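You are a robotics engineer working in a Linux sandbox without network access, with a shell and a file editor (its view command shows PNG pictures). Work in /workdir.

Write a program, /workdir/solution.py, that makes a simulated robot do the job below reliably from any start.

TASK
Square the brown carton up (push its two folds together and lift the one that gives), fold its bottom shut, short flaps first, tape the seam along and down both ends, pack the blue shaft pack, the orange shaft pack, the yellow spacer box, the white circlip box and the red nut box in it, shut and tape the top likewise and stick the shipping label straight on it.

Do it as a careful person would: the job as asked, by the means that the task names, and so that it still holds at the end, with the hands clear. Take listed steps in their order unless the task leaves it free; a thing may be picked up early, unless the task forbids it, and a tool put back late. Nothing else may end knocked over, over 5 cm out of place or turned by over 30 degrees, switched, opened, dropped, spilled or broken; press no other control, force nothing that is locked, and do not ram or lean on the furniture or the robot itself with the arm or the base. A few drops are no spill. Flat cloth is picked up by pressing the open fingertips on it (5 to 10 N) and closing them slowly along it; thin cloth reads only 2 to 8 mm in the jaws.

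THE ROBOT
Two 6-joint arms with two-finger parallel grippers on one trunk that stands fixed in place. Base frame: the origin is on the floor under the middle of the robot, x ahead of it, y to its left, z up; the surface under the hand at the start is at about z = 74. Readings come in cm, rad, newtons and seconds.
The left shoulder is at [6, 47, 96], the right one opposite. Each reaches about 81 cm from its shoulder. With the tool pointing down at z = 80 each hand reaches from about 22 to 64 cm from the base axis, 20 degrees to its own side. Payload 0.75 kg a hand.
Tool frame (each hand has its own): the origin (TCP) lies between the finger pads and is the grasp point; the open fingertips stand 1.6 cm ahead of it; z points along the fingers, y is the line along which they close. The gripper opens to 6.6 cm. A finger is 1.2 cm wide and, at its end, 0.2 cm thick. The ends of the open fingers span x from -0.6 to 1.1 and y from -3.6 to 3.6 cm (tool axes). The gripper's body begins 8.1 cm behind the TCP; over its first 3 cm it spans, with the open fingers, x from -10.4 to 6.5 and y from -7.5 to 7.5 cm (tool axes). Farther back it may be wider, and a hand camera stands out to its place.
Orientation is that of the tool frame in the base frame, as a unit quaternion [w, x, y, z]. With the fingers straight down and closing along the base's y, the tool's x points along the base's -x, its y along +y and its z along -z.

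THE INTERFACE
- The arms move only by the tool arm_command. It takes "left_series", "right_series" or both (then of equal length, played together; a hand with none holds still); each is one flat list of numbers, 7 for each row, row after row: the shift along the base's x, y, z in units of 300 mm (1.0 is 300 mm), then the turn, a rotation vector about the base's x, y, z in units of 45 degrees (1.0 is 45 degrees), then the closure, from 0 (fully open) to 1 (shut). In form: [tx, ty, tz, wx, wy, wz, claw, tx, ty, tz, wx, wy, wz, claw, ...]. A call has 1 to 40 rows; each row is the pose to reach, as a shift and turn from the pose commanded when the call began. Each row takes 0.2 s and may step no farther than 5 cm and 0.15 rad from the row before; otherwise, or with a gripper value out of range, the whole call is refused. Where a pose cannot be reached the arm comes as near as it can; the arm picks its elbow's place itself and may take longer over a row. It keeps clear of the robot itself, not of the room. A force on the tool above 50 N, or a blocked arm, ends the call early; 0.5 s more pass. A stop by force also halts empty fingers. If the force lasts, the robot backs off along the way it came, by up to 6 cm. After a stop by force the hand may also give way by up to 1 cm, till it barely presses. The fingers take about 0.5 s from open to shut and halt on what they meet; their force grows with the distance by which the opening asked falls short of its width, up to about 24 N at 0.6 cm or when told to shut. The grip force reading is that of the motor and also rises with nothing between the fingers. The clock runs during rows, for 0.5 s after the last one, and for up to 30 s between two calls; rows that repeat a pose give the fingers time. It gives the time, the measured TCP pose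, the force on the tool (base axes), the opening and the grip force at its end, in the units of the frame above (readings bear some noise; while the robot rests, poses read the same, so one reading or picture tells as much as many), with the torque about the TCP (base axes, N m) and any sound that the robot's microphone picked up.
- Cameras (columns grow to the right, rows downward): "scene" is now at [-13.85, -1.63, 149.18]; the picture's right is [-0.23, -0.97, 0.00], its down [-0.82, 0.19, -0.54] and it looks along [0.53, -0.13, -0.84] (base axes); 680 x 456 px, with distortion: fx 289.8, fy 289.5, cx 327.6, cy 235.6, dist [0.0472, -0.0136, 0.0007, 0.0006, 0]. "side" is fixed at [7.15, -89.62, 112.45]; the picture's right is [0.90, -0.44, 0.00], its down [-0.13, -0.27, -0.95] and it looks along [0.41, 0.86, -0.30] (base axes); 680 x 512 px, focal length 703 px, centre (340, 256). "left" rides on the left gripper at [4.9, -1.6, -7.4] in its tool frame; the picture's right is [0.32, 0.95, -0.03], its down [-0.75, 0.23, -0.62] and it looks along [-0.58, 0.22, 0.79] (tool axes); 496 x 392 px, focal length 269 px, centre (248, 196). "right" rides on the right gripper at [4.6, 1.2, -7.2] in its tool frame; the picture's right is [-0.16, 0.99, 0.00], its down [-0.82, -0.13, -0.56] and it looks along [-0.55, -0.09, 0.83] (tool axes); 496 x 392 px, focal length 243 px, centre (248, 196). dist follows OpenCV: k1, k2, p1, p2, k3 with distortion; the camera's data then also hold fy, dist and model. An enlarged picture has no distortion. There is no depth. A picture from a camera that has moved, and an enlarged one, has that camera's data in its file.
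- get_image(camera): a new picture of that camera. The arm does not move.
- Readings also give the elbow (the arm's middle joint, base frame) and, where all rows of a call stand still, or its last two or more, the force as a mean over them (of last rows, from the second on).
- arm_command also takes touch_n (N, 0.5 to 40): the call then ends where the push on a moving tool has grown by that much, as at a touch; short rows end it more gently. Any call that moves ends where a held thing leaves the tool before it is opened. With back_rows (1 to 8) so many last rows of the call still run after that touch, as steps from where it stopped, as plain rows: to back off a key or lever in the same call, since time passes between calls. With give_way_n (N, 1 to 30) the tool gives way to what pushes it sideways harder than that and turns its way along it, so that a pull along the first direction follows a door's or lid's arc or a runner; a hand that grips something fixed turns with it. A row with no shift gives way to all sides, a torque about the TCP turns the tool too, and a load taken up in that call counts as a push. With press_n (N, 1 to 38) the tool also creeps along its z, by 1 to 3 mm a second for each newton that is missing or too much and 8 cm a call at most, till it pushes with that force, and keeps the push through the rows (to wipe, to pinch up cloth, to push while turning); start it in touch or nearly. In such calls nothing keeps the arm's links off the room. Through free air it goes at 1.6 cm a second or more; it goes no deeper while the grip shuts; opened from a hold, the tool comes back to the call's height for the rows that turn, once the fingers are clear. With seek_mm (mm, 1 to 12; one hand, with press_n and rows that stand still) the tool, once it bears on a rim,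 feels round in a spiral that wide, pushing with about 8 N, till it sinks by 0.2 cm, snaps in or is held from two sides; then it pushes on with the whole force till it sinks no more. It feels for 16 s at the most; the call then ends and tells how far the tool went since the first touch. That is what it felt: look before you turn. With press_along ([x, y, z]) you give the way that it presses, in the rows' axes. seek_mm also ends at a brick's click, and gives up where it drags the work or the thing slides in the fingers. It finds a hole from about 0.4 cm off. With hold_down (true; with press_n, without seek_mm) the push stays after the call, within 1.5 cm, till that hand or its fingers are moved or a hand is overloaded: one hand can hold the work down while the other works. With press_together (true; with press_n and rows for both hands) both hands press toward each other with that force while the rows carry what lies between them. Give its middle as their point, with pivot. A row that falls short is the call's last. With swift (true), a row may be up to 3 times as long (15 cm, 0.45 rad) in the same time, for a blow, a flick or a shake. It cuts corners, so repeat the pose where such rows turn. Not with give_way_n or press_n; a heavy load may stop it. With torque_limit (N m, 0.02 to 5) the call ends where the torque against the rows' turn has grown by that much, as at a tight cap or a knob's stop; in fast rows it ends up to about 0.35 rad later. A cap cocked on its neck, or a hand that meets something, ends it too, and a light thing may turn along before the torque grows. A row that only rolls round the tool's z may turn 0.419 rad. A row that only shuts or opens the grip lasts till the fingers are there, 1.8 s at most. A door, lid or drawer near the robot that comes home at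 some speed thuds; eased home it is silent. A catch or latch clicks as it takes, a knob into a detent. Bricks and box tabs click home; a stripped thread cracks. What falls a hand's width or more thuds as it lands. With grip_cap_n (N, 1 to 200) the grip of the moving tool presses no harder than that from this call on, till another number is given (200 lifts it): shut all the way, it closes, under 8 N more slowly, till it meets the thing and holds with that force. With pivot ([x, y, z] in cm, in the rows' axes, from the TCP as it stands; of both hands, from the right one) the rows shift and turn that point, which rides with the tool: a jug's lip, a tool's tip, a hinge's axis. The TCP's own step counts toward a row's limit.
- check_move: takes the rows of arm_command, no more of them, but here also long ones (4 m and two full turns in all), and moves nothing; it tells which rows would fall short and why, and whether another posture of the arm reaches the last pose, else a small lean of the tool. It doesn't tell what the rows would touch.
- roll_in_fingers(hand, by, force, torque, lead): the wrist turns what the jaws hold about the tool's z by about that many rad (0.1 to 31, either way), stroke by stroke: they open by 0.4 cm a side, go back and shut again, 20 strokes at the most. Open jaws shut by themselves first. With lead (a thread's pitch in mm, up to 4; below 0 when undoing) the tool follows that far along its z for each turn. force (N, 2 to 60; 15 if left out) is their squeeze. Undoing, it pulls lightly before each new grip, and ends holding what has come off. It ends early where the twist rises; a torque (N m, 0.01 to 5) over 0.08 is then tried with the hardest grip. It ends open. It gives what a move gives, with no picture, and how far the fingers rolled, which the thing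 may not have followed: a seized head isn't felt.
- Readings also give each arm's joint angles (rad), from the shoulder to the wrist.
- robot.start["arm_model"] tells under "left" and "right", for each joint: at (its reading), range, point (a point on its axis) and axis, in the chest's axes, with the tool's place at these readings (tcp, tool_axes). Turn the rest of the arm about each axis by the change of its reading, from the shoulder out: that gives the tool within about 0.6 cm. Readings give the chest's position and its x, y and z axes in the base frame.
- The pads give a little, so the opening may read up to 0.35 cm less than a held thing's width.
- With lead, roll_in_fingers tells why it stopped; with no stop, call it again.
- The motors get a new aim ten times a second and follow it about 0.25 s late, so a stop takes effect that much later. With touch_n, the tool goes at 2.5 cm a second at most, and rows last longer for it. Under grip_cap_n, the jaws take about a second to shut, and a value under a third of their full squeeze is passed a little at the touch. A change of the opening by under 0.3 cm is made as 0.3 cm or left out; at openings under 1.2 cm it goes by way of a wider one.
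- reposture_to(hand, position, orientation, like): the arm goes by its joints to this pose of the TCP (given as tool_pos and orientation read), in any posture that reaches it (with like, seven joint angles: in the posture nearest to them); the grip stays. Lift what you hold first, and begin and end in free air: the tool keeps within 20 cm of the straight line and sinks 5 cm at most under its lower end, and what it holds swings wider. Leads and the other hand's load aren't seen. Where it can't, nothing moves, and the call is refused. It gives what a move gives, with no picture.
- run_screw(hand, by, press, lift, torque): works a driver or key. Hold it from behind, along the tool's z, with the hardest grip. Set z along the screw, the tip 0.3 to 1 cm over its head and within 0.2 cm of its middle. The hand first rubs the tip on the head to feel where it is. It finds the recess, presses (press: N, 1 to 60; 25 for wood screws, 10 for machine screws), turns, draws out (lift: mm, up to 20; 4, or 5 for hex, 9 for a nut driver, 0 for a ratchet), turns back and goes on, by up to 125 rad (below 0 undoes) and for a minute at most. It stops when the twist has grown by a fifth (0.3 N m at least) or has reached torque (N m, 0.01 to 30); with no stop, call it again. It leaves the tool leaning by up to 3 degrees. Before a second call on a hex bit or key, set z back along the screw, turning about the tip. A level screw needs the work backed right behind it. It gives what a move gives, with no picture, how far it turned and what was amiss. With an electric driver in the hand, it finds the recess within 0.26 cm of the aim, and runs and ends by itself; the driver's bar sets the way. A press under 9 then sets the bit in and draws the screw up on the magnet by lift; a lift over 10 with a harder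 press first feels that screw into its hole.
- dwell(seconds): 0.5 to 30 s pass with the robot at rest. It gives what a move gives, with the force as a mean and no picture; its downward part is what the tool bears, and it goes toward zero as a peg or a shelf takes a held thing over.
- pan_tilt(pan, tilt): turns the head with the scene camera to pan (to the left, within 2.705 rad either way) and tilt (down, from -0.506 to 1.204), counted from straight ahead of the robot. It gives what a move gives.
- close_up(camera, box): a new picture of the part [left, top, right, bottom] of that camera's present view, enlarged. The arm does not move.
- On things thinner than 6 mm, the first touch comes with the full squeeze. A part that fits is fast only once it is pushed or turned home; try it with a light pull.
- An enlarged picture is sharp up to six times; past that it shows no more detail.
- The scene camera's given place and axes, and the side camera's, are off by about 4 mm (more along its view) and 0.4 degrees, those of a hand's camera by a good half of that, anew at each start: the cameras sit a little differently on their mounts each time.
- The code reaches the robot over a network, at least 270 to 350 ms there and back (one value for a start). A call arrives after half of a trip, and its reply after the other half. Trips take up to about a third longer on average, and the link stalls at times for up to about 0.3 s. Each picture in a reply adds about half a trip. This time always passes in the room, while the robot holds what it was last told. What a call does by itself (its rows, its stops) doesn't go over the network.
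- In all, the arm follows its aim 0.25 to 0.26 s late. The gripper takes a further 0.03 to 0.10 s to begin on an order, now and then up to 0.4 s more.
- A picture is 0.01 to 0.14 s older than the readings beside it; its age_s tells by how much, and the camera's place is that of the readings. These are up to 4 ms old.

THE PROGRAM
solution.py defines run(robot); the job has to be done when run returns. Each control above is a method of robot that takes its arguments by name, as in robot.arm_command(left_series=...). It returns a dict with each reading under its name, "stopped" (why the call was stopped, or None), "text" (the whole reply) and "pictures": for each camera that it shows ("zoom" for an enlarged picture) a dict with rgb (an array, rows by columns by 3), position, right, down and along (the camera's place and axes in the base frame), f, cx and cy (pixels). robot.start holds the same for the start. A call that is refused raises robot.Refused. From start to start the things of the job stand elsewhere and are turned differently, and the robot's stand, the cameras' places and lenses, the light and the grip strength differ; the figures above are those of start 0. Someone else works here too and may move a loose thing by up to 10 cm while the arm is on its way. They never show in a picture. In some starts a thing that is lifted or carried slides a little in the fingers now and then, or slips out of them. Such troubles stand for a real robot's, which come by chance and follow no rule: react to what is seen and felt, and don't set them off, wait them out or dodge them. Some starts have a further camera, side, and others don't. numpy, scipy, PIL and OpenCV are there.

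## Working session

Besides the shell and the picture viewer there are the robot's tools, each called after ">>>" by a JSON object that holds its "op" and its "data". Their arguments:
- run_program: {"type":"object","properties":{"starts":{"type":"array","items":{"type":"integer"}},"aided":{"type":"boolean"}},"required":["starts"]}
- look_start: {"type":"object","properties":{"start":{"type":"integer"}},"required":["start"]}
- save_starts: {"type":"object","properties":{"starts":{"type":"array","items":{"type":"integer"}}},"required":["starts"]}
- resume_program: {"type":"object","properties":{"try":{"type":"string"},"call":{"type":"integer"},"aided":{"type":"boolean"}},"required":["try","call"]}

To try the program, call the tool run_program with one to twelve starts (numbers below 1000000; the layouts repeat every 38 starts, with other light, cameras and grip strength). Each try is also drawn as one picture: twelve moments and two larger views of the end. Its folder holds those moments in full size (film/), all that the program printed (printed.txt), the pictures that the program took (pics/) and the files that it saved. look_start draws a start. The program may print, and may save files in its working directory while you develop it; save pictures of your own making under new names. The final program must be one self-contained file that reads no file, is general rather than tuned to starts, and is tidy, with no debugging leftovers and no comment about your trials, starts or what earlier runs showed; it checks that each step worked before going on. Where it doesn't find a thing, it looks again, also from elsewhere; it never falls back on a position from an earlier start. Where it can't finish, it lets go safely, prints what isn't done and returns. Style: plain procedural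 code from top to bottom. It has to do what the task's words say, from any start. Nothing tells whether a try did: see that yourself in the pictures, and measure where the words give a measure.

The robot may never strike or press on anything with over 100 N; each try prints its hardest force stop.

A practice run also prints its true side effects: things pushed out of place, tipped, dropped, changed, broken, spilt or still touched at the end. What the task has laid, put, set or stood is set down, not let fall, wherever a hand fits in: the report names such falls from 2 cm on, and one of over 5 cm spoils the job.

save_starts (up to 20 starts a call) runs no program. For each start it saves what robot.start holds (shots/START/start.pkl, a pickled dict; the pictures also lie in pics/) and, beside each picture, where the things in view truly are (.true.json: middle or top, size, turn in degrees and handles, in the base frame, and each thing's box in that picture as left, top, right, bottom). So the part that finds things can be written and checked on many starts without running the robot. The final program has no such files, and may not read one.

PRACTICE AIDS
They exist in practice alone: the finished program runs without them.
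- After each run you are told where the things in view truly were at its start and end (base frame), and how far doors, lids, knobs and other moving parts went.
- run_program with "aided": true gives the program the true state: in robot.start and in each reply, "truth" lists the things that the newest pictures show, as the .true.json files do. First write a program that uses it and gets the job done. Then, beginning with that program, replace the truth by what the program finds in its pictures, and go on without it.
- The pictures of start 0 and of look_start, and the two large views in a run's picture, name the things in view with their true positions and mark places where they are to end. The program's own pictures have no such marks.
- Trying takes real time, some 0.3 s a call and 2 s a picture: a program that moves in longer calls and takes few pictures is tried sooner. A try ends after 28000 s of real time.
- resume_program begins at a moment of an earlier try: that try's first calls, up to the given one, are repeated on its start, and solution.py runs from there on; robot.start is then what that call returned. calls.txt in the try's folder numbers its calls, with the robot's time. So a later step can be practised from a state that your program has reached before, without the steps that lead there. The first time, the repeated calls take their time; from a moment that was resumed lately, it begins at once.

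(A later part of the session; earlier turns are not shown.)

```bash
cd /workdir; cat prog/b_look.py prog/e_calibrate.py prog/f_square.py
```

```text
# ------------------------------------------------------------------ cameras

def as_view(picture, camera):
    """A picture with its camera's place and axes (columns: right, down, along) as reported."""
    return {"rgb": np.ascontiguousarray(picture["rgb"], np.uint8), "camera": camera,
            "place": np.array(picture["position"], float),
            "axes": np.array([picture["right"], picture["down"], picture["along"]], float).T,
            "focal": np.array([picture["f"], picture.get("fy", picture["f"])], float),
            "centre": np.array([picture["cx"], picture["cy"]], float) - 0.5,
            "dist": picture.get("dist", [0] * 5), "joints": {hand: joints_now(hand) for hand in HANDS},
            "openings": {hand: float(reading(hand, "width")) for hand in HANDS}}


def camera_pose(view, correction=None):
    """Where a view's camera is, and its axes, by the calibration."""
    hand = view["camera"]
    if hand in HANDS:
        tip, axes = arm_points(hand, view["joints"][hand])[:2]
        read_tip, read_axes = arm_points(hand, view["joints"][hand], AS_BUILT)[:2]
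        return tip + axes @ read_axes.T @ (view["place"] - read_tip), axes @ read_axes.T @ view["axes"]
    correction = world["camera"] if correction is None else correction
    return view["place"] + correction[:3], matrix_of(correction[3:]) @ view["axes"]


def project(view, points, pose=None):
    """Pixels (column, row) of points, and their depths."""
    place, axes = pose or camera_pose(view)
    local = (points - place) @ axes
    depth = np.maximum(local[..., 2], 0.5)
    x, y = local[..., 0] / depth, local[..., 1] / depth
    k1, k2, p1, p2, k3 = view["dist"]
    r2 = np.minimum(x * x + y * y, 2.5)
    radial = 1 + r2 * (k1 + r2 * (k2 + r2 * k3))
    bent = np.stack([x * radial + 2 * p1 * x * y + p2 * (r2 + 2 * x * x), y * radial + p1 * (r2 + 2 * y * y) + 2 * p2 * x * y], -1)
    return bent * view["focal"] + view["centre"], depth


def look(camera):
    view = as_view(ask("get_image", camera=camera)["pictures"][camera], camera)
    if camera == "scene":
        world["overview"] = dict(view, rgb=None, shape=view["rgb"].shape)
    return view


def look_closely(points, border):
    """An enlarged scene picture that takes in the points and a border round them."""
    overview = world["overview"]
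    size = np.array(overview["shape"][1::-1], float)
    pixels, depths = project(overview, np.reshape(points, (-1, 3)))
    span = np.ptp(pixels, axis=0) + 2 * border * overview["focal"] / depths.min()
    span = size * np.clip((span / size).max(), 1 / 6, 1)
    corner = np.clip((pixels.min(0) + pixels.max(0) - span) / 2, 0, size - span)
    box = [int(round(value)) for value in (*corner, *(corner + span))]
    return as_view(ask("close_up", camera="scene", box=box)["pictures"]["zoom"], "scene")
# ------------------------------------------------------------------ calibration

FINGER_END = np.array([[0.09 + 0.47 * i, 3.37 + 0.09 * j, 0] for i in (-1, 1) for j in (-1, 1)])
FINGER_SHAPE = np.vstack([FINGER_END, [[-0.9, 3.3, -3], [0.5, 3.3, -3], [-1.55, 4.8, -3], [1.2, 4.8, -3]]])
ARM_SPREAD = np.r_[np.radians([0.8, 0.35, 0.35, 2.5, 2, 2]), 0.55, 0.3, 0.12, np.radians([0.25, 0.25])]
CAMERA_SPREAD = np.r_[0.35, 0.35, 0.45, np.radians([0.35, 0.35, 0.35])]


def showing_postures(hand, overview, count):
    """Postures that show the fingertips to the scene camera against something light, and that tell most about the arm."""
    chance, n = np.random.default_rng(count), 4000
    tips = chance.uniform([24, -22, 9], [60, 60, 28], (n, 3)) * [1, SIDE[hand], 1] + world["table"] * Z
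    sight = unit(tips - overview["place"])
    z = unit(chance.normal(size=(n, 3)) - 0.7 * Z)
    y = unit(np.cross(z, 0.5 * chance.normal(size=(n, 3)) - sight))
    options = postures_for(hand, tips, np.stack([np.cross(y, z), y, z], -1))
    joints = options[np.arange(n), np.abs(options[..., 3]).argmin(1)]
    light = cv2.erode(cv2.blur(overview["rgb"].max(2), (3, 3)), np.ones((15, 15), np.uint8))
    pixels = project(overview, tips + 3.3 * np.array([y, -y]))[0].astype(np.float32)
    backdrop = cv2.remap(light, pixels, None, cv2.INTER_NEAREST).min(0)
    middles, radii = arm_balls(hand, joints, FULL_OPENING)
    body = (middles - tips[:, None])[:, 2 * len(FINGER_BALLS):]
    aside = length(body - np.minimum(body @ sight[..., None], 0) * sight[:, None]) - radii[2 * len(FINGER_BALLS):]
    usable = ((joint_margin(joints) > 0.2) & (np.abs((z * sight).sum(1)) < 0.6) & (np.abs((y * sight).sum(1)) < 0.55)
              & (z[:, 2] < 0.1) & (backdrop > 0.8 * np.percentile(backdrop, 70)) & (aside.min(1) > 4.5))
    usable[usable] = clearance(hand, joints[usable], FULL_OPENING) > 5
    joints, across = joints[usable], np.eye(3) - sight[usable, :, None] * sight[usable, None]

    def as_seen(calibration):
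        points, axes = arm_points(hand, joints, calibration)[:2]
        return (across @ (points[..., None] + axes[..., 1:2] * [3.3, -3.3])).reshape(len(joints), 6)

    rates = np.stack([as_seen(change) - as_seen(AS_BUILT) for change in np.diag(ARM_SPREAD)], -1) / 0.07
    lessons, known, chosen = np.swapaxes(rates, 1, 2) @ rates, np.eye(len(ARM_SPREAD)), []
    for _ in range(count):
        gains = np.linalg.slogdet(known + lessons)[1]
        gains[chosen] = 0
        chosen.append(gains.argmax())
        known += lessons[chosen[-1]]
    return list(joints[chosen])


def fingertip_sights(hand):
    """Pictures the fingers open and shut. Gives planes through the camera that touch the open fingertips: (joints, finger, normal)."""
    views = {arms[hand]["opening"] > 3: look_closely(pose_sent(hand)[0], 7)}
    set_jaws(0 if True in views else FULL_OPENING, [hand])
    views[arms[hand]["opening"] > 3] = look_closely(pose_sent(hand)[0], 7)
    view = views[True]
    change = colour_logs(view).max(2) - colour_logs(views[False]).max(2)
    dark = cv2.medianBlur(np.uint8(change - np.median(change) < -0.22), 3) > 0
    tip, axes = arm_points(hand, view["joints"][hand])[:2]
    scale, centre = pixels_per_cm(view, tip), project(view, tip)[0]
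    reach = int(6 * scale)
    window = dict(view, rgb=np.zeros((2 * reach + 1,) * 2), centre=view["centre"] - centre + reach)
    fingers = silhouette(window, [tip + FINGER_SHAPE * [1, finger, 1] @ axes.T for finger in (-1, 1)]).astype(np.float32)
    ring = cv2.dilate(fingers, np.ones((int(1.4 * scale),) * 2, np.uint8)) - fingers
    grid = np.moveaxis(np.indices(dark.shape)[::-1], 0, -1)
    match = cv2.filter2D(dark.astype(np.float32), -1, fingers / fingers.sum() - ring / ring.sum()) * (length(grid - centre) < 4 * scale)
    dev_view("tips" + hand, view, dark=np.packbits(dark), match=match.max())  # dev
    if match.max() < 0.45:
        return []
    sights = []
    for finger in (-1, 1):
        end, root = project(view, tip + np.array([[0, 3.3 * finger, 0], [0, 3.45 * finger, -1]]) @ axes.T)[0]
        around = length(grid - (end + grid.reshape(-1, 2)[match.argmax()] - centre)) < 1.2 * scale
        patches = cv2.connectedComponents(np.uint8(dark & around))[1]
        pixels = grid[(patches > 0) & (np.bincount(patches.ravel())[patches] > 30)]
        for angle in (-45, 45) if len(pixels) else ():
            normal = turn(Z, angle)[:2, :2] @ unit(end - root)
            farthest = ((pixels - view["centre"]) @ normal).max() + 0.5
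            sights.append((view["joints"][hand], finger, unit(np.append(normal * view["focal"], -farthest))))
    return sights


def fit_calibration(overview, sights):
    """Sets the calibration of the arms and the scene camera from the sights; gives for each hand how many of them it explains."""
    spread = np.r_[ARM_SPREAD, ARM_SPREAD, CAMERA_SPREAD]
    columns = {hand: [np.array(column) for column in zip(*sights[hand])] for hand in HANDS if sights[hand]}

    def misses(steps):
        arms["left"]["calibration"], arms["right"]["calibration"], world["camera"] = np.split(steps * spread, [11, 22])
        place, camera_axes = camera_pose(overview)
        found = {}
        for hand, (joints, fingers, normals) in columns.items():
            tips, axes = arm_points(hand, joints)[:2]
            corners = tips[:, None] + (FINGER_END * (X + Z + fingers[:, None, None] * Y)) @ np.swapaxes(axes, 1, 2)
            found[hand] = ((corners - place) @ camera_axes * normals[:, None]).sum(-1).max(1)
        return found

    def misfit(steps, tolerance):
        off = np.concatenate([[], *misses(steps).values()]) / tolerance
        return np.r_[2 * np.sign(off) * np.sqrt(np.log1p(off ** 2)), steps]

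    steps = np.zeros(len(spread))
    for tolerance in (0.5, 0.12):
        steps = least_squares(misfit, steps, args=(tolerance,)).x
    left_over = misses(steps)
    note("calibration", {h: (len(e), np.median(np.abs(e)) * 10, int((np.abs(e) > 0.15).sum())) for h, e in left_over.items()}, steps.round(1))  # dev
    return {hand: (np.abs(left_over.get(hand, [])) < 0.15).sum() for hand in HANDS}


def calibrate():
    """Finds where the fingertips truly are for given joint readings, as the scene camera sees them."""
    overview = look("scene")
    sights, explained = {hand: [] for hand in HANDS}, dict.fromkeys(HANDS, 0)
    for count in (12, 6, 7):
        for hand in (hand for hand in HANDS if explained[hand] < 38):
            postures = showing_postures(hand, overview, count)
            while postures:
                postures.sort(key=lambda joints: -np.abs(joints - arms[hand]["joints"]).max())
                travel_to_posture(hand, postures.pop(), arms[hand]["opening"])
                sights[hand] += fingertip_sights(hand)
            park(hand)
        explained = fit_calibration(overview, sights)
        if min(explained.values()) >= 38:
            return
    raise Trouble("the scene camera does not make out the fingertips")


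def feel_table():
    """Finds the table's height by a light touch on the flat carton, beside its left fold."""
    middle, axes, half = find(CARTON)
    spot, fingers = middle - 19.5 * axes[:, 0] + 0.7 * Z, tool(lean(axes[:, 0], 40), x=-Z)
    travel("left", [(spot + 6 * Z, fingers, 0), (spot - 2 * Z, fingers, 0)])
    move(left=[(spot + 1.5 * Z, fingers, 0)])
    for depth in (0.6, 1.1, 1.6, 2.1):
        move(step=0.5, hold=1, left=[(spot - depth * Z, fingers, 0)])
        height = pose_now("left")[0][2]
        show("touch", ["left"])  # dev
        if height > spot[2] - depth + 0.55:
            world.update({"table": height - 1.45, "table felt": True})
            note("table", world["table"], "by size", middle[2] - half[2])  # dev
            move(left=[(spot + 8 * Z, fingers, 0)])
            park("left")
            return
    raise Trouble("the carton is not felt where it is seen")


def find_table():
    """Finds the green mat, and with it the table's edges and two places for the carton that both hands reach."""
    def shape(numbers):
        return [corners_of(np.array([*numbers[:2], world["table"] + MAT]), turn(Z, numbers[2]), [24, 15, 0])]

    middle, axes, _ = things[CARTON]
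    guesses = [np.add([*middle[:2], yaw_of(axes[:, 0])], shift) for shift in itertools.product((-4, 0, 4), range(-6, 7, 3), range(-20, 21, 5))]
    view = look_closely(corners_of(*things[CARTON]), 10)
    hidden = hidden_part(view, as_parts([block for name in things for block in solids[name]]))
    (x, y, yaw), agreement, _ = best_fit(view, "green", hidden, shape, guesses, [3, 3, 10])
    dev_view("mat", view, parts=shape([x, y, yaw])); note("mat", x, y, yaw, agreement, _)  # dev
    if agreement < 0.5:
        raise Trouble("the mat is not to be found")
    note_table(np.array([x, y, world["table"]]), turn(Z, yaw))


def note_table(mat_middle, axes):
    """The table's top goes on for 30 cm to the left of the mat, and for 3 cm in front of it."""
    world["mat"] = (mat_middle, axes, np.array([24.0, 15.0, 99.0]))
    world["table top"] = (mat_middle + 17 * axes[:, 1], axes, np.array([54.0, 35.0, 99.0]))
    front = mat_middle - 18 * axes[:, 1]
    edge = front[0] - (front[1] + 4) * axes[0, 0] / axes[1, 0]
    ahead = max(np.clip(edge - 23, -2, 0), edge - 30)
    world["packing place"] = np.array([35 + ahead, 0.6 * ahead, -90])
    world["taping place"] = np.array([max(37.5, edge + 7.7), -15, -52.5])


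def survey():
    """Finds all things roughly, calibrates clear of them, and then finds them exactly."""
    solids["back of the table"] = [([102, 0, 90], np.eye(3), [25, 100, 25])]
    names = (CARTON, LABEL, GUN, *PACKS, *sorted(BOXES, key=lambda name: "white" in name))
    views = look_around()
    for name in names:
        if not searched_out(name, views):
            find(name)
    calibrate()
    feel_table()
    for name in names:
        find(name)
    find_table()
# ------------------------------------------------------------------ squaring the carton

END, FLANK = HALF_LENGTH + BOARD / 2, HALF_WIDTH + BOARD / 2   # from the carton's middle to its walls
CARTON_HALF = np.array([HALF_LENGTH + BOARD, HALF_WIDTH + BOARD, HINGE_HEIGHTS[0] + BOARD / 2])
AT_WORK = (CARTON, *HANDS)                                     # what hands that work on the carton may come near
PAST_UPRIGHT = 101.0                                           # from this corner angle on, a push from above leans the carton over
ROOMY_FOLD = np.array([41.0, 8.0, 0.0])                        # with its left fold here, the flat carton suits both arms


def fit_carton(blocks, guesses, spread):
    """Fits blocks(numbers) to a new picture of the carton, and searches for it if need be. The numbers begin with x, y and yaw."""
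    def shape(numbers):
        return as_parts(blocks(numbers))

    def fitted(border, groups):
        view = look_closely(np.vstack([part for group in groups for part in shape(group[0])]), border)
        fit = max((best_fit(view, "brown", hidden_part(view), shape, group, spread, 0.35) for group in groups), key=lambda fit: fit[1] * fit[2])
        dev_view("carton", view, parts=shape(fit[0]), guesses=guesses); note("carton fit", *fit); angles()  # dev
        return fit[0], fit[1] > 0.7 and fit[2] > 0.3

    numbers, sure = fitted(5, [[guess] for guess in guesses])
    if not sure:
        steps = (0, 3.5, -3.5, 7, -7, 10.5, -10.5)
        shifts = np.pad(list(itertools.product(steps, steps, (0, 15, -15))), ((0, 0), (0, len(spread) - 3)))
        numbers, sure = fitted(5, [[fitted(15, [guess + shifts for guess in guesses])[0]]])
    if not sure:
        raise Trouble("the carton is not as expected")
    solids[CARTON] = blocks(numbers)
    return numbers


def lying_frame(x, y, yaw, corner_angle, tilt=0.0):
    """Middle and axes of the carton while it lies on a long wall with its left fold at x, y."""
    axes = turn(Z, yaw) @ turn(Y, -tilt) @ turn(X, 90)
    return [x, y, world["table"] + MAT + BOARD] + axes @ (HALF_LENGTH * X + HALF_WIDTH * heading(corner_angle)), axes


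def see_lying(fold, u, likely_angles, tilts=(0,)):
    """Gives the lying carton's left fold, its u and the angle at that fold."""
    x, y, yaw, angle, _ = fit_carton(lambda n: carton_blocks(*lying_frame(*n), OPEN, OPEN, n[3]),
                                     [np.array([*fold[:2], yaw_of(u), angle, tilt]) for tilt in tilts for angle in likely_angles],
                                     [2, 2, 8, 15, 0.3 + max(tilts)])
    things[CARTON], world["corner angle"] = (*lying_frame(x, y, yaw, angle), CARTON_HALF), angle
    return np.array([x, y, fold[2]]), heading(yaw), angle


def behind_left_fold(fold, u, up, slant, swivel):
    """The pose in which the left fingertips stand on the mat as a stop for the left fold."""
    toward = turn(Z, swivel) @ u
    return fold - 0.7 * u + (up - 0.5) * Z, tool(lean(toward, slant), x=-Z), 0


def leaving_left_fold(fold, u):
    return [behind_left_fold(fold - way * u, u, up, PAST_UPRIGHT - 44, 0) for way, up in ((2, 1.3), (3.5, 3), (6, 9))]


def right_fold(fold, u, angle):
    c, s = cos_sin(angle)
    return fold + 2 * (HALF_LENGTH + HALF_WIDTH * c) * u + 2 * HALF_WIDTH * s * Z


def against_right_fold(fold, u, angle, up, slant):
    """The pose in which both right fingertips push on the right fold."""
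    rise = cos_sin(angle)[1]
    return right_fold(fold, u, angle) + (0.1 + 0.5 * rise) * u + (up - 0.5 * rise) * Z, tool(lean(-u, slant), x=u), 3.3


def astride_right_fold(fold, u, angle, up=0.0, swivel=50.0):
    """The pose with one right fingertip on the upper wall and the other behind the right wall."""
    fingers = turn(Z, -swivel) @ turn(u, -18) @ tool(lean(-u, 33), x=u)
    behind = right_fold(fold, u, angle) + np.interp(angle, [78, 90, 135], [0.4, 0.7, 2.4]) * u + (up - 1.5) * Z
    return behind + FULL_OPENING / 2 * fingers[:, 1], fingers, FULL_OPENING


def raising_routes(fold, u, angle, slide, left_slant, swivel, right_slant):
    """{hand: poses} that open the carton to just past upright. Meanwhile it slides to the right, so that the left hand has room to lean back."""
    routes = {hand: [] for hand in HANDS}
    for t in np.linspace(0, 1, 14):
        rising, share = angle + t * (PAST_UPRIGHT - angle), min(1.5 * t, 1)
        place, up = fold + share * slide * u, np.interp(t, [0, 0.15, 1], [0, 0.7, 1.3])
        routes["left"].append(behind_left_fold(place - 0.4 * t * u, u, up, max(left_slant, rising - 44), (1 - share) * swivel))
        routes["right"].append(against_right_fold(place, u, rising, -0.15, right_slant) if rising < 54 else
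                               astride_right_fold(place, u, rising, np.interp(rising, [80, 95], [0.7, 0]), np.interp(rising, [58, 78], [0, 50])))
    return routes


def squaring_plan(fold, u, angle):
    """The least room that the hands will have, and (slide, left slant, left swivel, right slant)."""
    turns = sorted(itertools.product((20, 16, 25, 30, 36), (0, 20, -20, 40)), key=lambda pair: abs(pair[0] - 20) + abs(pair[1]) / 2)
    ignore = (*AT_WORK, "table")
    left_room, turned = most_room("left", [(max(slant, angle - 44), swivel) for slant, swivel in turns], lambda *turned: [
        behind_left_fold(fold + way * u, u, up, *turned) for way, up in ((-2, 6), (-1, 0), (1, 0))], ignore)
    right_room, (slant,) = most_room("right", [(33,), (29,), (38,), (25,)], lambda slant: [
        against_right_fold(fold + 1.5 * u, u, angle, up, slant) for up in (6, 0)], ignore)
    swept = np.array([fold + way * u + up * Z + side * np.cross(Z, u) for side in range(-13, 14, 2)
                      for way, up in [(-out, out) for out in range(12)] + [(way, 0) for way in range(16, 29, 2)]])
    rooms = {}
    for slide in range(0, 13, 2):
        routes, place = raising_routes(fold, u, angle, slide, *turned, slant), fold + slide * u
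        routes["left"] += leaving_left_fold(place, u)
        routes["right"] += [astride_right_fold(place, u, *row) for row in ((135,), (84, 5))]
        rooms[slide] = min(gap_to(swept + slide * u, all_but(CARTON)).min(), *(room_along(hand, routes[hand][3:], ignore) for hand in HANDS))
        if rooms[slide] > 1.5:
            break
    slide = max(rooms, key=rooms.get)
    note("roomiest", left_room, turned, right_room, slant, rooms[slide], slide)  # dev
    return min(left_room, right_room, rooms[slide]), (slide, *turned, slant)


def dragging_route(hand, places, slant, way, side, roll):
    """Poses that set a hand's pads on the flat carton, take it through the places (left fold, axes) and leave it."""
    fold, axes = places[0]
    away = unit((fold + axes @ [way, side, 0] - shoulder(hand)) * FLAT) @ axes
    fingers = tool(lean(away, slant), x=-away) @ turn(Z, roll)
    return [in_frame(place, [way, side, up], fingers, 4.0) for place, up in [(places[0], 7), *((place, 0.6) for place in places), (places[-1], 7)]]


def drag_to_roomier_place(fold, u, angle, room):
    """Slides the carton under the pads of both hands to where it is easier to open. Tells whether there was such a place."""
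    rim = np.array([[way, side, 0] for way in np.linspace(0, 43, 23) for side in np.linspace(-13, 13, 14)])
    needed = min(gap_to(fold + rim @ turn(Z, yaw_of(u)).T, all_but(CARTON)).min() - 0.2, 1.0)
    for share, shift in itertools.product((0.3, 0.5, 0.7, 1.0), (0 * X, -3 * X, 3 * X, -5 * Y, 5 * Y)):
        places = [(fold + t * (share * (ROOMY_FOLD - fold) * FLAT + shift), turn(Z, yaw_of(u) - t * share * (90 + yaw_of(u))))
                  for t in np.linspace(0, 1, 7)]
        if (min(gap_to(place + rim @ axes.T, all_but(CARTON)).min() for place, axes in places) >= needed
                and squaring_plan(places[-1][0], places[-1][1][:, 0], angle)[0] > max(room + 0.5, 0.3)):
            break
    else:
        return False
    spots = {"left": itertools.product((17, 22, 30), (3,), (-5, -10, 0, 5), (0, 40, -40)),
             "right": itertools.product((17,), (26, 21, 33), (0, 5, 9), (0, 40, -40))}
    routes = {hand: dragging_route(hand, places, *roomiest(hand, spots[hand], functools.partial(dragging_route, hand, places), (*AT_WORK, "table")))
              for hand in HANDS}
    for hand in HANDS:
        travel(hand, routes[hand])
    if length(see_lying(fold, u, [angle])[0] - fold) < 1:
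        along(routes, 1, 2, step=0.8)
        exert(left=-6 * Z, right=-6 * Z)
        along(routes, 2, -1, step=1, swing=3)
        exert(left=0 * Z, right=0 * Z)
        along(routes, -1, None)
        things[CARTON] = (*lying_frame(*places[-1][0][:2], yaw_of(places[-1][1][:, 0]), angle), CARTON_HALF)
    return True


def take_folds(fold, u, angle, plan, height, force):
    """Brings the hands to the folds. Of a flat carton, they push these together and lift the right one.

    Gives the corner angle that the carton has then, or None if it has been moved or did not give.
    It gives only if the right fingertips push close to the crease; height is how far above it they aim.
    """
    first = {hand: poses[0] for hand, poses in raising_routes(fold, u, angle, *plan).items()}

    def at(hand, back, up=0.0):
        return first[hand][0] - SIDE[hand] * back * u + (up + height * (hand == "right")) * Z, *first[hand][1:]

    def lifted(more):
        return {"left": [first["left"]], "right": [against_right_fold(fold, u, angle + more, height - 0.15, plan[-1])]}

    for hand, poses in raising_routes(fold, u, angle, *plan).items():
        travel(hand, [at(hand, 1.3, 6)] + poses)
    with_both(at, [(1.3, 2)])
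    if length(see_lying(fold, u, [angle])[0] - fold) < 0.6:
        move(step=0.6, left=[at("left", back) for back in (0.5, 0, 0)], right=[at("right", back) for back in (1.4, 0.9, -0.1)])
        if angle > 12:
            return angle
        note("touch", height, pose_now("left")[0][2] - fold[2], pose_now("right")[0][2] - fold[2] - 0.56)  # dev
        exert(left=force * u, right=-force * u)
        note("push", force, pose_now("left")[0][2] - fold[2], pose_now("right")[0][2] - fold[2] - 0.56, [(pose_now(hand)[0] - pose_sent(hand)[0]) @ u * SIDE[hand] for hand in HANDS])  # dev
        if sum((pose_now(hand)[0] - pose_sent(hand)[0]) @ u * SIDE[hand] for hand in HANDS) < 1.8:
            move(step=0.5, **lifted(14))
            if see_lying(fold, u, angle + np.array([14, 0, 7, 22]), (0, 5))[2] > angle + 7:
                move(step=1, push={"left": 4 * u, "right": -4 * u}, **lifted(22))
                return angle + 22
        move(step=0.5, push=dict.fromkeys(HANDS, 0 * u), **lifted(3))
    with_both(at, [(1.3, 1), (1.3, 6)])
    return None


def raise_fold(fold, u, angle, plan):
    """Opens the carton between the hands until the right hand alone can hold it. Gives its left fold, u and corner angle."""
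    routes = raising_routes(fold, u, angle, *plan)
    along(routes, 1, 9, step=1, push={"left": u, "right": -u})
    along(routes, 9, None, step=0.6, push={"right": -8 * Z - 2 * u})
    show("forked")  # dev
    place = fold + plan[0] * u
    held = see_lying(place, u, (PAST_UPRIGHT, 70, 40), (0, 3))[2] > 93
    if not held:
        move(step=1, push={"right": 0 * Z}, right=[shifted("right", 6 * Z + u)])
    move(step=1, push={"left": 0 * u}, left=leaving_left_fold(place, u))
    park("left")
    return see_lying(place, u, (PAST_UPRIGHT, 115, 70, 40))


def lean_over(fold, u, angle, seconds):
    """The right hand, astride the right fold, leans the carton to the left as far as it goes until the creases have set."""
    move(step=0.8, push={"right": -4 * Z}, right=[astride_right_fold(fold, u, leaning) for leaning in np.linspace(angle + 4, 135, 8)])
    ask("dwell", seconds=seconds)
    look("scene"); angles("over"); show("over", ["right"])  # dev
    move(step=0.8, push={"right": 0 * Z}, right=[astride_right_fold(fold, u, leaning) for leaning in np.linspace(130, 90, 9)])
    move(step=1, right=[astride_right_fold(fold, u, 84, up) for up in (1, 5)])


def square_up():
    """Opens the flat carton, and folds it on past upright until it stays square."""
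    tries = list(zip((0, -0.15, 0.15, -0.3, 0.3) * 2, [15] * 5 + [22] * 5))
    for _ in range(len(tries)):
        (middle, axes, _), angle = things[CARTON], world["corner angle"]
        fold = (middle - (HALF_LENGTH + HALF_WIDTH * cos_sin(angle)[0]) * axes[:, 0]) * FLAT + (world["table"] + MAT + BOARD) * Z
        fold, u, angle = see_lying(fold, axes[:, 0], (angle, 90, 2, 22, 45, 70, 110))
        if angle > 86:
            return
        room, plan = squaring_plan(fold, u, angle)
        if room > 0.1 or angle > 30 or not drag_to_roomier_place(fold, u, angle, room):
            if room < -1:
                raise Trouble("the hands have no room at the carton's folds")
            height, force = tries.pop(0)
            opened = take_folds(fold, u, angle, plan, height - 0.5 * (12 < angle < 54), force)
            if opened:
                fold, u, held = raise_fold(fold, u, opened, plan)
                if held > 90:
                    lean_over(fold, u, held, 4 if angle < 65 else min(3 * (90 - angle), 30))
        free_hands()
    raise Trouble("the carton does not stay square")
```

```bash
cd /workdir; cat prog/g_carry.py prog/h_shut.py prog/i_take.py prog/n_run.py
```

```text
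# ------------------------------------------------------------------ carrying the carton

def standing_frame(x, y, yaw):
    """Middle and axes of the standing carton: on its open flaps or, once it is turned over, on its bottom."""
    return np.array([x, y, world["table"] + MAT + (HINGE_HEIGHTS[0] + FLAP if world["lower flaps"] == OPEN else CARTON_HALF[2])]), turn(Z, yaw)


def note_standing(place):
    things[CARTON] = (*standing_frame(*place), CARTON_HALF)
    solids[CARTON] = carton_blocks(*standing_frame(*place), world["upper flaps"], world["lower flaps"])


def see_standing(*likely_flaps, spread=12.0):
    """Looks at the standing carton; gives its middle, u and w, and notes the angles of its upper flaps."""
    middle, axes, _ = things[CARTON]
    numbers = fit_carton(lambda n: carton_blocks(*standing_frame(*n[:3]), np.minimum(n[4:], 92), world["lower flaps"], n[3]),
                         [np.array([*middle[:2], yaw_of(axes[:, 0]), 90, *flaps]) for flaps in likely_flaps or [world["upper flaps"]]],
                         [2, 2, 8, 3 if world["lower flaps"] == OPEN else 0.5] + [spread] * 4)
    things[CARTON] = middle, axes, _ = (*standing_frame(*numbers[:3]), CARTON_HALF)
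    world["upper flaps"] = np.minimum(numbers[4:], 90)
    return middle, axes[:, 0], axes[:, 1]


def see_shut():
    return see_standing(SHUT, spread=0.01)


def held_shut():
    """Looks at the flaps, which no hand is on, and tells whether they stay shut."""
    see_standing(world["upper flaps"], SHUT, (46, 90, 46, 90), (30, 85, 30, 85), (0, 55, 0, 55), (33, 85, 0, 85), (0, 85, 33, 85))
    return world["upper flaps"][2] > 72


def come_to_carton(plan):
    """Takes hands to the start of the routes that plan() gives as {hand: poses}; anew if the carton was moved meanwhile."""
    for _ in range(4):
        routes, (middle, axes, half) = plan(), things[CARTON]
        for hand in routes:
            travel(hand, routes[hand])
        if axes[2, 2] > 0.5:
            see_standing()
        else:
            see_lying(middle - HALF_LENGTH * axes[:, 0], axes[:, 0], [90])
        if length(corners_of(*things[CARTON]) - corners_of(middle, axes, half)).max() < 0.8:
            return routes
    raise Trouble("the carton does not keep still")


def along(routes, first, last, **how):
    """Moves the hands along a stretch of {hand: poses}."""
    move(**how, **{hand: poses[first:last] for hand, poses in routes.items()})


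def on_short_flap(hand, middle, axes, pitch, splay, back=0.0, opening=0.0):
    """The pose in which a hand pinches the upper short flap on its side, clear of the far flap."""
    flap = turn(Y, -SIDE[hand] * splay)
    fingers = flap @ turn(X, -pitch) @ tool(-Z, x=-Y)
    tip = [-SIDE[hand] * END, np.interp(pitch, [0, 25, 37, 49], [0, 3, 1.8, 0]), HINGE_HEIGHTS[1]] + 4.9 * flap[:, 2]
    return middle + axes @ (tip + back * fingers[:, 2] / fingers[2, 2]), axes @ fingers, opening


def carrying_route(hand, goal, lift, pitch, splay):
    """Poses that come at a short flap, lift the carton, stand it at the goal and leave it."""
    middle, axes, _ = things[CARTON]
    start, tilt = np.array([*middle[:2], yaw_of(axes[:, 0])]), 90 * (axes[2, 2] < 0.5)
    frames = [(middle + lift * Z, axes)]
    for t in np.linspace(0.1, 1, 10):
        place, level = standing_frame(*(start + t * (goal - start)))
        c, s = cos_sin(tilt * (1 - t))
        frames.append((place + (lift + CARTON_HALF[1] * s + (HINGE_HEIGHTS[0] + FLAP) * (c - 1)) * Z, level @ turn(X, tilt * (1 - t))))
    return ([on_short_flap(hand, middle, axes, pitch, splay, back, 5.8) for back in (4.6, 0)]
            + [on_short_flap(hand, *frame, pitch, splay) for frame in frames + [standing_frame(*goal)]]
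            + [on_short_flap(hand, *standing_frame(*goal), angle, splay, back, 4.5) for angle, back in ((pitch, 0), (min(pitch, -10), 5.5))])


def carry_by_flaps(goal, lift=1.5, bearing=0.0):
    """Takes the lying or standing carton by its short flaps and stands it at the goal (x, y, yaw)."""
    best_pitch = 25 if things[CARTON][1][2, 2] < 0.5 else -5
    grips = sorted(itertools.product(range(-29, 50, 6), (10, 16, 4)), key=lambda grip: abs(grip[0] - best_pitch) + 3 * abs(grip[1] - 10))

    def route_of(hand):
        return carrying_route(hand, goal, lift, *roomiest(hand, grips, lambda *grip: carrying_route(hand, goal, lift, *grip), AT_WORK))

    routes = come_to_carton(lambda: {hand: route_of(hand) for hand in HANDS})
    along(routes, 1, 2)
    set_jaws(0, HANDS)
    show("pinch")  # dev
    if min(reading(hand, "width") for hand in HANDS) < 0.12:
        along({hand: poses[1::-1] for hand, poses in routes.items()}, 0, None)
        raise Trouble("a flap is not in the jaws")
    along(routes, 2, 3, step=0.4, push=dict.fromkeys(HANDS, bearing * Z))
    along(routes, 3, -3, step=1.5, swing=5)
    show("carried"); look("scene"); angles()  # dev
    along(routes, -3, -2, step=0.4, push=dict.fromkeys(HANDS, 0 * Z))
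    along(routes, -2, -1, hold=2)
    along(routes, -1, None)
    note_standing(goal)
    see_standing()
# ------------------------------------------------------------------ folding the flaps

def on_carton(tip, fingers, opening, hand="right"):
    """A pose that is given in the carton's own frame; for the left hand, turned by half a turn about the carton's middle."""
    middle, axes, _ = things[CARTON]
    axes = axes @ turn(Z, 180 * (hand == "left"))
    return middle + axes @ tip, axes @ fingers, opening


def with_both(pose, rows, **how):
    """Moves both hands through pose(hand, *row) for each of the rows."""
    move(**how, **{hand: [pose(hand, *row) for row in rows] for hand in HANDS})


def behind_short_flap(hand, angle, back=0.0):
    """A pose with both fingertips on the outside of a short flap."""
    return on_carton([END + back, 0, HINGE_HEIGHTS[1]] + turn(Y, -angle) @ [0.7, 0, 5], tool(lean(-X, 50), x=-Z), 5.6, hand)


def astride_long_flap(hand, roll, opening, up, back=0.0, aside=3.2):
    """A pose with one finger outside a long flap and the other, whose place is given, over the short flap beside it."""
    fingers = turn(Y, 62) @ turn(Z, -roll) @ tool(-Z, x=X)
    return on_carton([END - 4.3 + back, -aside, HINGE_HEIGHTS[1] + up] + opening / 2 * fingers[:, 1], fingers, opening, hand)


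def astride_seam(up, opening, across=0.0, slant=45.0):
    """The left hand's pose with a fingertip over each long flap."""
    return on_carton([-11, across, CARTON_HALF[2] + 0.3 + up], tool(lean(X, slant), x=-X), opening)


def crease_short_flaps():
    """Folds both short flaps in at once, so that the pushes balance. They spring back half way."""
    routes = come_to_carton(lambda: {hand: [behind_short_flap(hand, -20, back) for back in (3, 1)]
                                     + [behind_short_flap(hand, angle) for angle in (0, 22, 45, 70, 90, 110)] for hand in HANDS})
    near, _, far, _ = world["upper flaps"]
    along(routes, 1, None, step=0.8)
    look("scene"); angles("shorts")  # dev
    with_both(behind_short_flap, [(80,), (45,), (45, 7)], step=1.2)
    world["upper flaps"] = (min(near, 3), 55, min(far, 3), 55)


def drawing_over_route(hand):
    """Poses that take a hand astride its long flap: from above or, if that leans inward already, from the end."""
    angle = world["upper flaps"][2 * (hand == "left")]
    if angle > 15:
        rows = [(80, 6.6, up, back, 5.2) for up, back in ((1.4, 8), (1.2, 4), (1.2, 0))] + [(80, 6.6, 0.3, 0, aside) for aside in np.linspace(5.2, 3.2, 5)]
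    else:
        rows = [(20, 6.6, up, back, 4.6 - 0.11 * np.clip(angle, -25, 3)) for up, back in ((4.3, 7.5), (4.3, 2), (3.2, 0))]
        rows += [(roll, 6.6, up) for roll, up in ((20, -0.8), (35, -0.3), (48, 0), (62, 0.2), (80, 0.3))]
    return [astride_long_flap(hand, *row) for row in rows]


def draw_long_flaps_over():
    """Each hand holds a short flap down with one finger, and draws a long flap over it with the other."""
    routes = come_to_carton(lambda: {hand: drawing_over_route(hand) for hand in HANDS})
    along(routes, 1, 4, step=1.2)
    exert(left=-12 * Z, right=-12 * Z)
    along(routes, 4, None, step=1)
    show("rolled"); look("scene"); angles()  # dev
    with_both(astride_long_flap, [(80, 4.6, 0.3), (80, 2.2, 0.3)], step=0.3, hold=3)
    show("closed")  # dev
    see_standing((65, 90, 65, 90))


def press_long_flaps_down():
    """The left hand takes both long flaps over from above, and presses them shut once the right hand is out."""
    move(step=0.5, hold=1, push={"left": 0 * Z}, left=[astride_long_flap("left", 80, 6.6, 0.4)])
    move(step=1.2, left=[astride_long_flap("left", 80, 6.6, up, back) for up, back in ((0.8, 0), (0.9, 4), (1.2, 8))])
    see_standing((65, 90, 33, 86))
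    route = [astride_seam(up, 6.6, across) for up, across in ((10, 3.5), (6, 3), (5.2, 0), (2.6, 0))]
    travel("left", route)
    move(step=0.8, left=route[1:])
    look("scene"); angles("astride")  # dev
    move(step=0.4, hold=1, push={"right": 0 * Z}, right=[astride_long_flap("right", 80, 4.5, 0.3)])
    move(step=1, right=[astride_long_flap("right", 80, 4.5, up, back) for up, back in ((0.5, 0), (0.7, 4), (1.1, 8))])
    look("scene"); angles("out")  # dev
    move(step=0.6, left=[astride_seam(1, 6.6), astride_seam(0, 5)])


def fold_shut():
    """Folds the short flaps in and the long ones over them. The left hand stays and holds these down."""
    if held_shut():
        along(come_to_carton(lambda: {"left": [astride_seam(up, 5) for up in (5, 0)]}), 1, None, step=0.8)
    else:
        if max(world["upper flaps"][::2]) <= 15:
            crease_short_flaps()
        draw_long_flaps_over()
        ckpt()  # dev
        press_long_flaps_down()
    exert(left=-12 * Z)
    show("held", ["left"])  # dev
    if pose_now("left")[0][2] > pose_sent("left")[0][2] + 1.2:
        raise Trouble("the flaps do not go down")
    park("right")
    see_shut()
# ------------------------------------------------------------------ taking things and setting them down

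GUN_GRIP, GUN_ROLLER, GUN_HANDLE = np.array([-3.4, -1.8, -2.1]), np.array([14.5, -5.15, 0.0]), 2.4
WEIGHTS = {**dict.fromkeys(PACKS, 5.5), **dict.fromkeys(BOXES, 1.5), GUN: 3.5, LABEL: 0.0}
SQUEEZES = {**dict.fromkeys(PACKS, 20), **dict.fromkeys(BOXES, 12), GUN: 200}


def check_unmoved(hand, name):
    """Looks at a thing from the hand that is about to take it."""
    if not (confirmed(name, look(hand)) or confirmed(name, look_closely(corners_of(*things[name]), 5))):
        raise Trouble(f"the {name} was moved")


def gripped(hand, name):
    width = GUN_HANDLE if name == GUN else 2 * things[name][2][1]
    return -1.0 < reading(hand, "width") - width < 1.4


def balls_of(blocks):
    """Rows of x, y, z and radius of balls that fill the blocks."""
    return np.array([[*(middle + way * axes[:, 0]), length(half[1:])] for middle, axes, half in blocks
                     for way in np.linspace(-1, 1, int(half[0] / half[1]) + 1) * (half[0] - half[1])])


def note_grip(hand, name, frame):
    """Notes that a hand holds a thing whose middle and axes are now as the frame gives them."""
    (tip, fingers), (middle, axes) = pose_now(hand), frame[:2]
    balls = balls_of(gun_blocks(middle, axes) if name == GUN else [(middle, axes, things[name][2])])
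    balls[:, :3] = (balls[:, :3] - tip) @ fingers
    arms[hand].update({"holds": name, "grip": ((tip - middle) @ axes, axes.T @ fingers), "load": balls, "weight": WEIGHTS[name],
                       "weight point": (middle - tip) @ fingers, "working point": (middle + axes @ GUN_ROLLER * (name == GUN) - tip) @ fingers})
    solids.pop(name, None)


def close_on(hand, name):
    """Shuts the jaws on a thing, which squares itself up between them."""
    if pose_now(hand)[0][2] > pose_sent(hand)[0][2] + 0.8:
        raise Trouble(f"the fingers do not get round the {name}")
    set_jaws(0, [hand], SQUEEZES[name])
    show("grip " + name, [hand])  # dev
    if not gripped(hand, name):
        raise Trouble(f"the {name} is not in the jaws")
    (tip, fingers), (middle, axes, _) = pose_now(hand), things[name]
    squared = matrix_of(np.cross(axes[:, 1], fingers[:, 1]) * np.sign(axes[:, 1] @ fingers[:, 1])) @ axes
    offset = (tip - middle) @ axes * [1, 0, 1] + GUN_GRIP * Y * (name == GUN)
    note_grip(hand, name, (tip - squared @ offset, squared))


def take(hand, name, route):
    """Takes a thing and lifts it. route() gives the poses that lead to the grip, from where the thing was last seen."""
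    travel(hand, route())
    check_unmoved(hand, name)
    move(**{hand: route()[1:2]})
    move(step=0.7, hold=1, **{hand: route()[2:]})
    close_on(hand, name)
    move(step=0.5, hold=2, **{hand: [shifted(hand, 2 * Z)]})
    show("trial", [hand]); note("strength", strength_to_spare(hand, *pose_now(hand), WEIGHTS[name]), arms[hand]["strength"])  # dev
    if pose_now(hand)[0][2] < pose_sent(hand)[0][2] - 1.2:
        arms[hand]["strength"] -= 6 + min(strength_to_spare(hand, *pose_now(hand), WEIGHTS[name]), 6)
        move(step=0.5, **{hand: [shifted(hand, -2 * Z)]})
        raise Trouble(f"the {name} is too heavy at this reach")
    move(step=0.8, **{hand: [shifted(hand, (8 if name == GUN else 3) * Z)]})
    show("lifted", [hand])  # dev
    if not gripped(hand, name):
        raise Trouble(f"the {name} has slipped out")


def holding_at(hand, frame):
    """The pose that brings what a hand holds to this middle and these axes."""
    return in_frame(frame, *arms[hand]["grip"], arms[hand]["opening"])


def carried_frame(hand):
    (tip, fingers), (offset, grip) = pose_now(hand), arms[hand]["grip"]
    return tip - fingers @ grip.T @ offset, fingers @ grip.T


def see_in_hand(hand):
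    """Corrects the noted grip by a picture, since a thing may slide or swing between the pads."""
    name, (middle, axes), grip = arms[hand]["holds"], carried_frame(hand), arms[hand]["grip"][0]
    if not gripped(hand, name):
        raise Trouble(f"the {name} has slipped out")

    def block(numbers):
        turned = axes @ matrix_of(np.radians(numbers[3:]))
        return middle + axes @ (grip + numbers[:3]) - turned @ grip, turned, things[name][2]

    def shape(numbers):
        return looks_of(name, block(numbers))[0]

    guesses = [np.array([0, 0, 0, 0, swing, 0]) for swing in (0, 6, -6, 12, -12, 18, -18, 25, -25, 33, -33)]
    view = look_closely(np.vstack(shape(guesses[0])), 5)
    hidden = hidden_part(view, as_parts(solids[CARTON]) if middle[2] < things[CARTON][0][2] + 5 else ())
    numbers, agreement, seen = best_fit(view, name.split()[0], hidden, shape, guesses, [0.5, 0.1, 0.4, 2, 8, 0.5])
    dev_view("held", view, parts=shape(numbers)); note("in hand", name, numbers, agreement, seen, dev_off(name, block(numbers)))  # dev
    if agreement > 0.65 and seen > 0.25:
        note_grip(hand, name, block(numbers))


def put_down(hand, frame):
    """Sets what a hand holds on the table, with this middle and these axes."""
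    name, (middle, axes) = arms[hand]["holds"], frame[:2]
    route = [holding_at(hand, (middle + up * Z, axes)) for up in (10 if name == GUN else 5, 3, 0)]
    travel(hand, route)
    move(step=1, **{hand: route[1:2]})
    move(step=0.5, hold=1, **{hand: route[2:]})
    release(hand, FULL_OPENING)
    note_place(name, (middle, axes, things[name][2]))
    move(step=1.2, **{hand: [shifted(hand, 7 * unit(Z - pose_sent(hand)[1][:, 2]))]})


def release(hand, opening):
    let_go_of_load(hand)
    move(hold=1, **{hand: [pose_sent(hand)]})
    set_jaws(opening, [hand])
# ------------------------------------------------------------------ the job

def back_away(hand):
    """Draws a hand back from what it is near, by the way that leaves it most room."""
    arm = arms[hand]
    for _ in range(4):
        if clearance(hand, arm["joints"][None], arm["opening"])[0] > 2.5:
            return
        back = -pose_sent(hand)[1][:, 2]
        ways = [unit(way) for way in (back + 0.2 * Z, back + Z, Z, Z + unit(shoulder(hand) - pose_sent(hand)[0]))]
        room, way = max(((sum(room_along(hand, [shifted(hand, far * way)]) for far in (1.5, 3, 5)), way) for way in ways), key=lambda pair: pair[0])
        if room > -50:
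            move(step=0.8, **{hand: [shifted(hand, 5 * way)]})


def free_hand(hand):
    """Puts back what a hand still holds, lets go of the rest and parks the arm."""
    name = arms[hand]["holds"]
    if name and gripped(hand, name) and carried_frame(hand)[0][2] > things[name][0][2] + 1:
        back_away(hand)
        put_down(hand, things[name])
    else:
        release(hand, min(float(reading(hand, "width")) + 2.5, FULL_OPENING))
        if name:
            note_place(name, things[name])
    back_away(hand)
    park(hand)


def free_hands():
    """Brings both hands clear after a step has gone wrong."""
    for action in [lambda: exert(left=0 * Z, right=0 * Z)] + [functools.partial(free_hand, hand) for hand in HANDS[::-1] * 2]:
        try:
            action()
        except Trouble as trouble:
            note("RECOVERY", str(trouble))  # dev
            print(f"While clearing the hands: {trouble}.")


def run(robot):
    wake_up(robot)
    steps = [("finding the things", survey),
             ("making room", make_room),
             ("squaring the carton up", square_up),
             ("standing it on its top", lambda: carry_by_flaps(world["packing place"])),
             ("bringing it to the taping place", lambda: carry_by_flaps(world["taping place"])),
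             ("shutting and taping its bottom", seal),
             ("bringing it to the packing place", lambda: carry_by_ends(world["packing place"])),
             ("turning it over", lambda: carry_by_ends(world["packing place"], 1)),
             ("spreading its flaps", splay_flaps),
             *[(f"packing the {name}", functools.partial(pack, name)) for name in PACKS + BOXES],
             ("bringing it back to the taping place", lambda: carry_by_flaps(world["taping place"], 0.5, 7)),
             ("shutting and taping its top", seal),
             ("sticking the label on", stick_label)]
    failures = 0
    steps = dev_steps(steps)  # dev
    while steps and failures < 5:
        try:
            steps[0][1]()
            steps, failures = steps[1:], 0
            DEV["left"] = len(steps); ckpt(steps[0][0] if steps else "DONE")  # dev
        except Trouble as trouble:
            dev_trouble(trouble)  # dev
            print(f"Trouble in {steps[0][0]}: {trouble}.")
            failures += 1
            free_hands()
    if steps:
        print("Not done: " + ", ".join(title for title, _ in steps) + ".")
```

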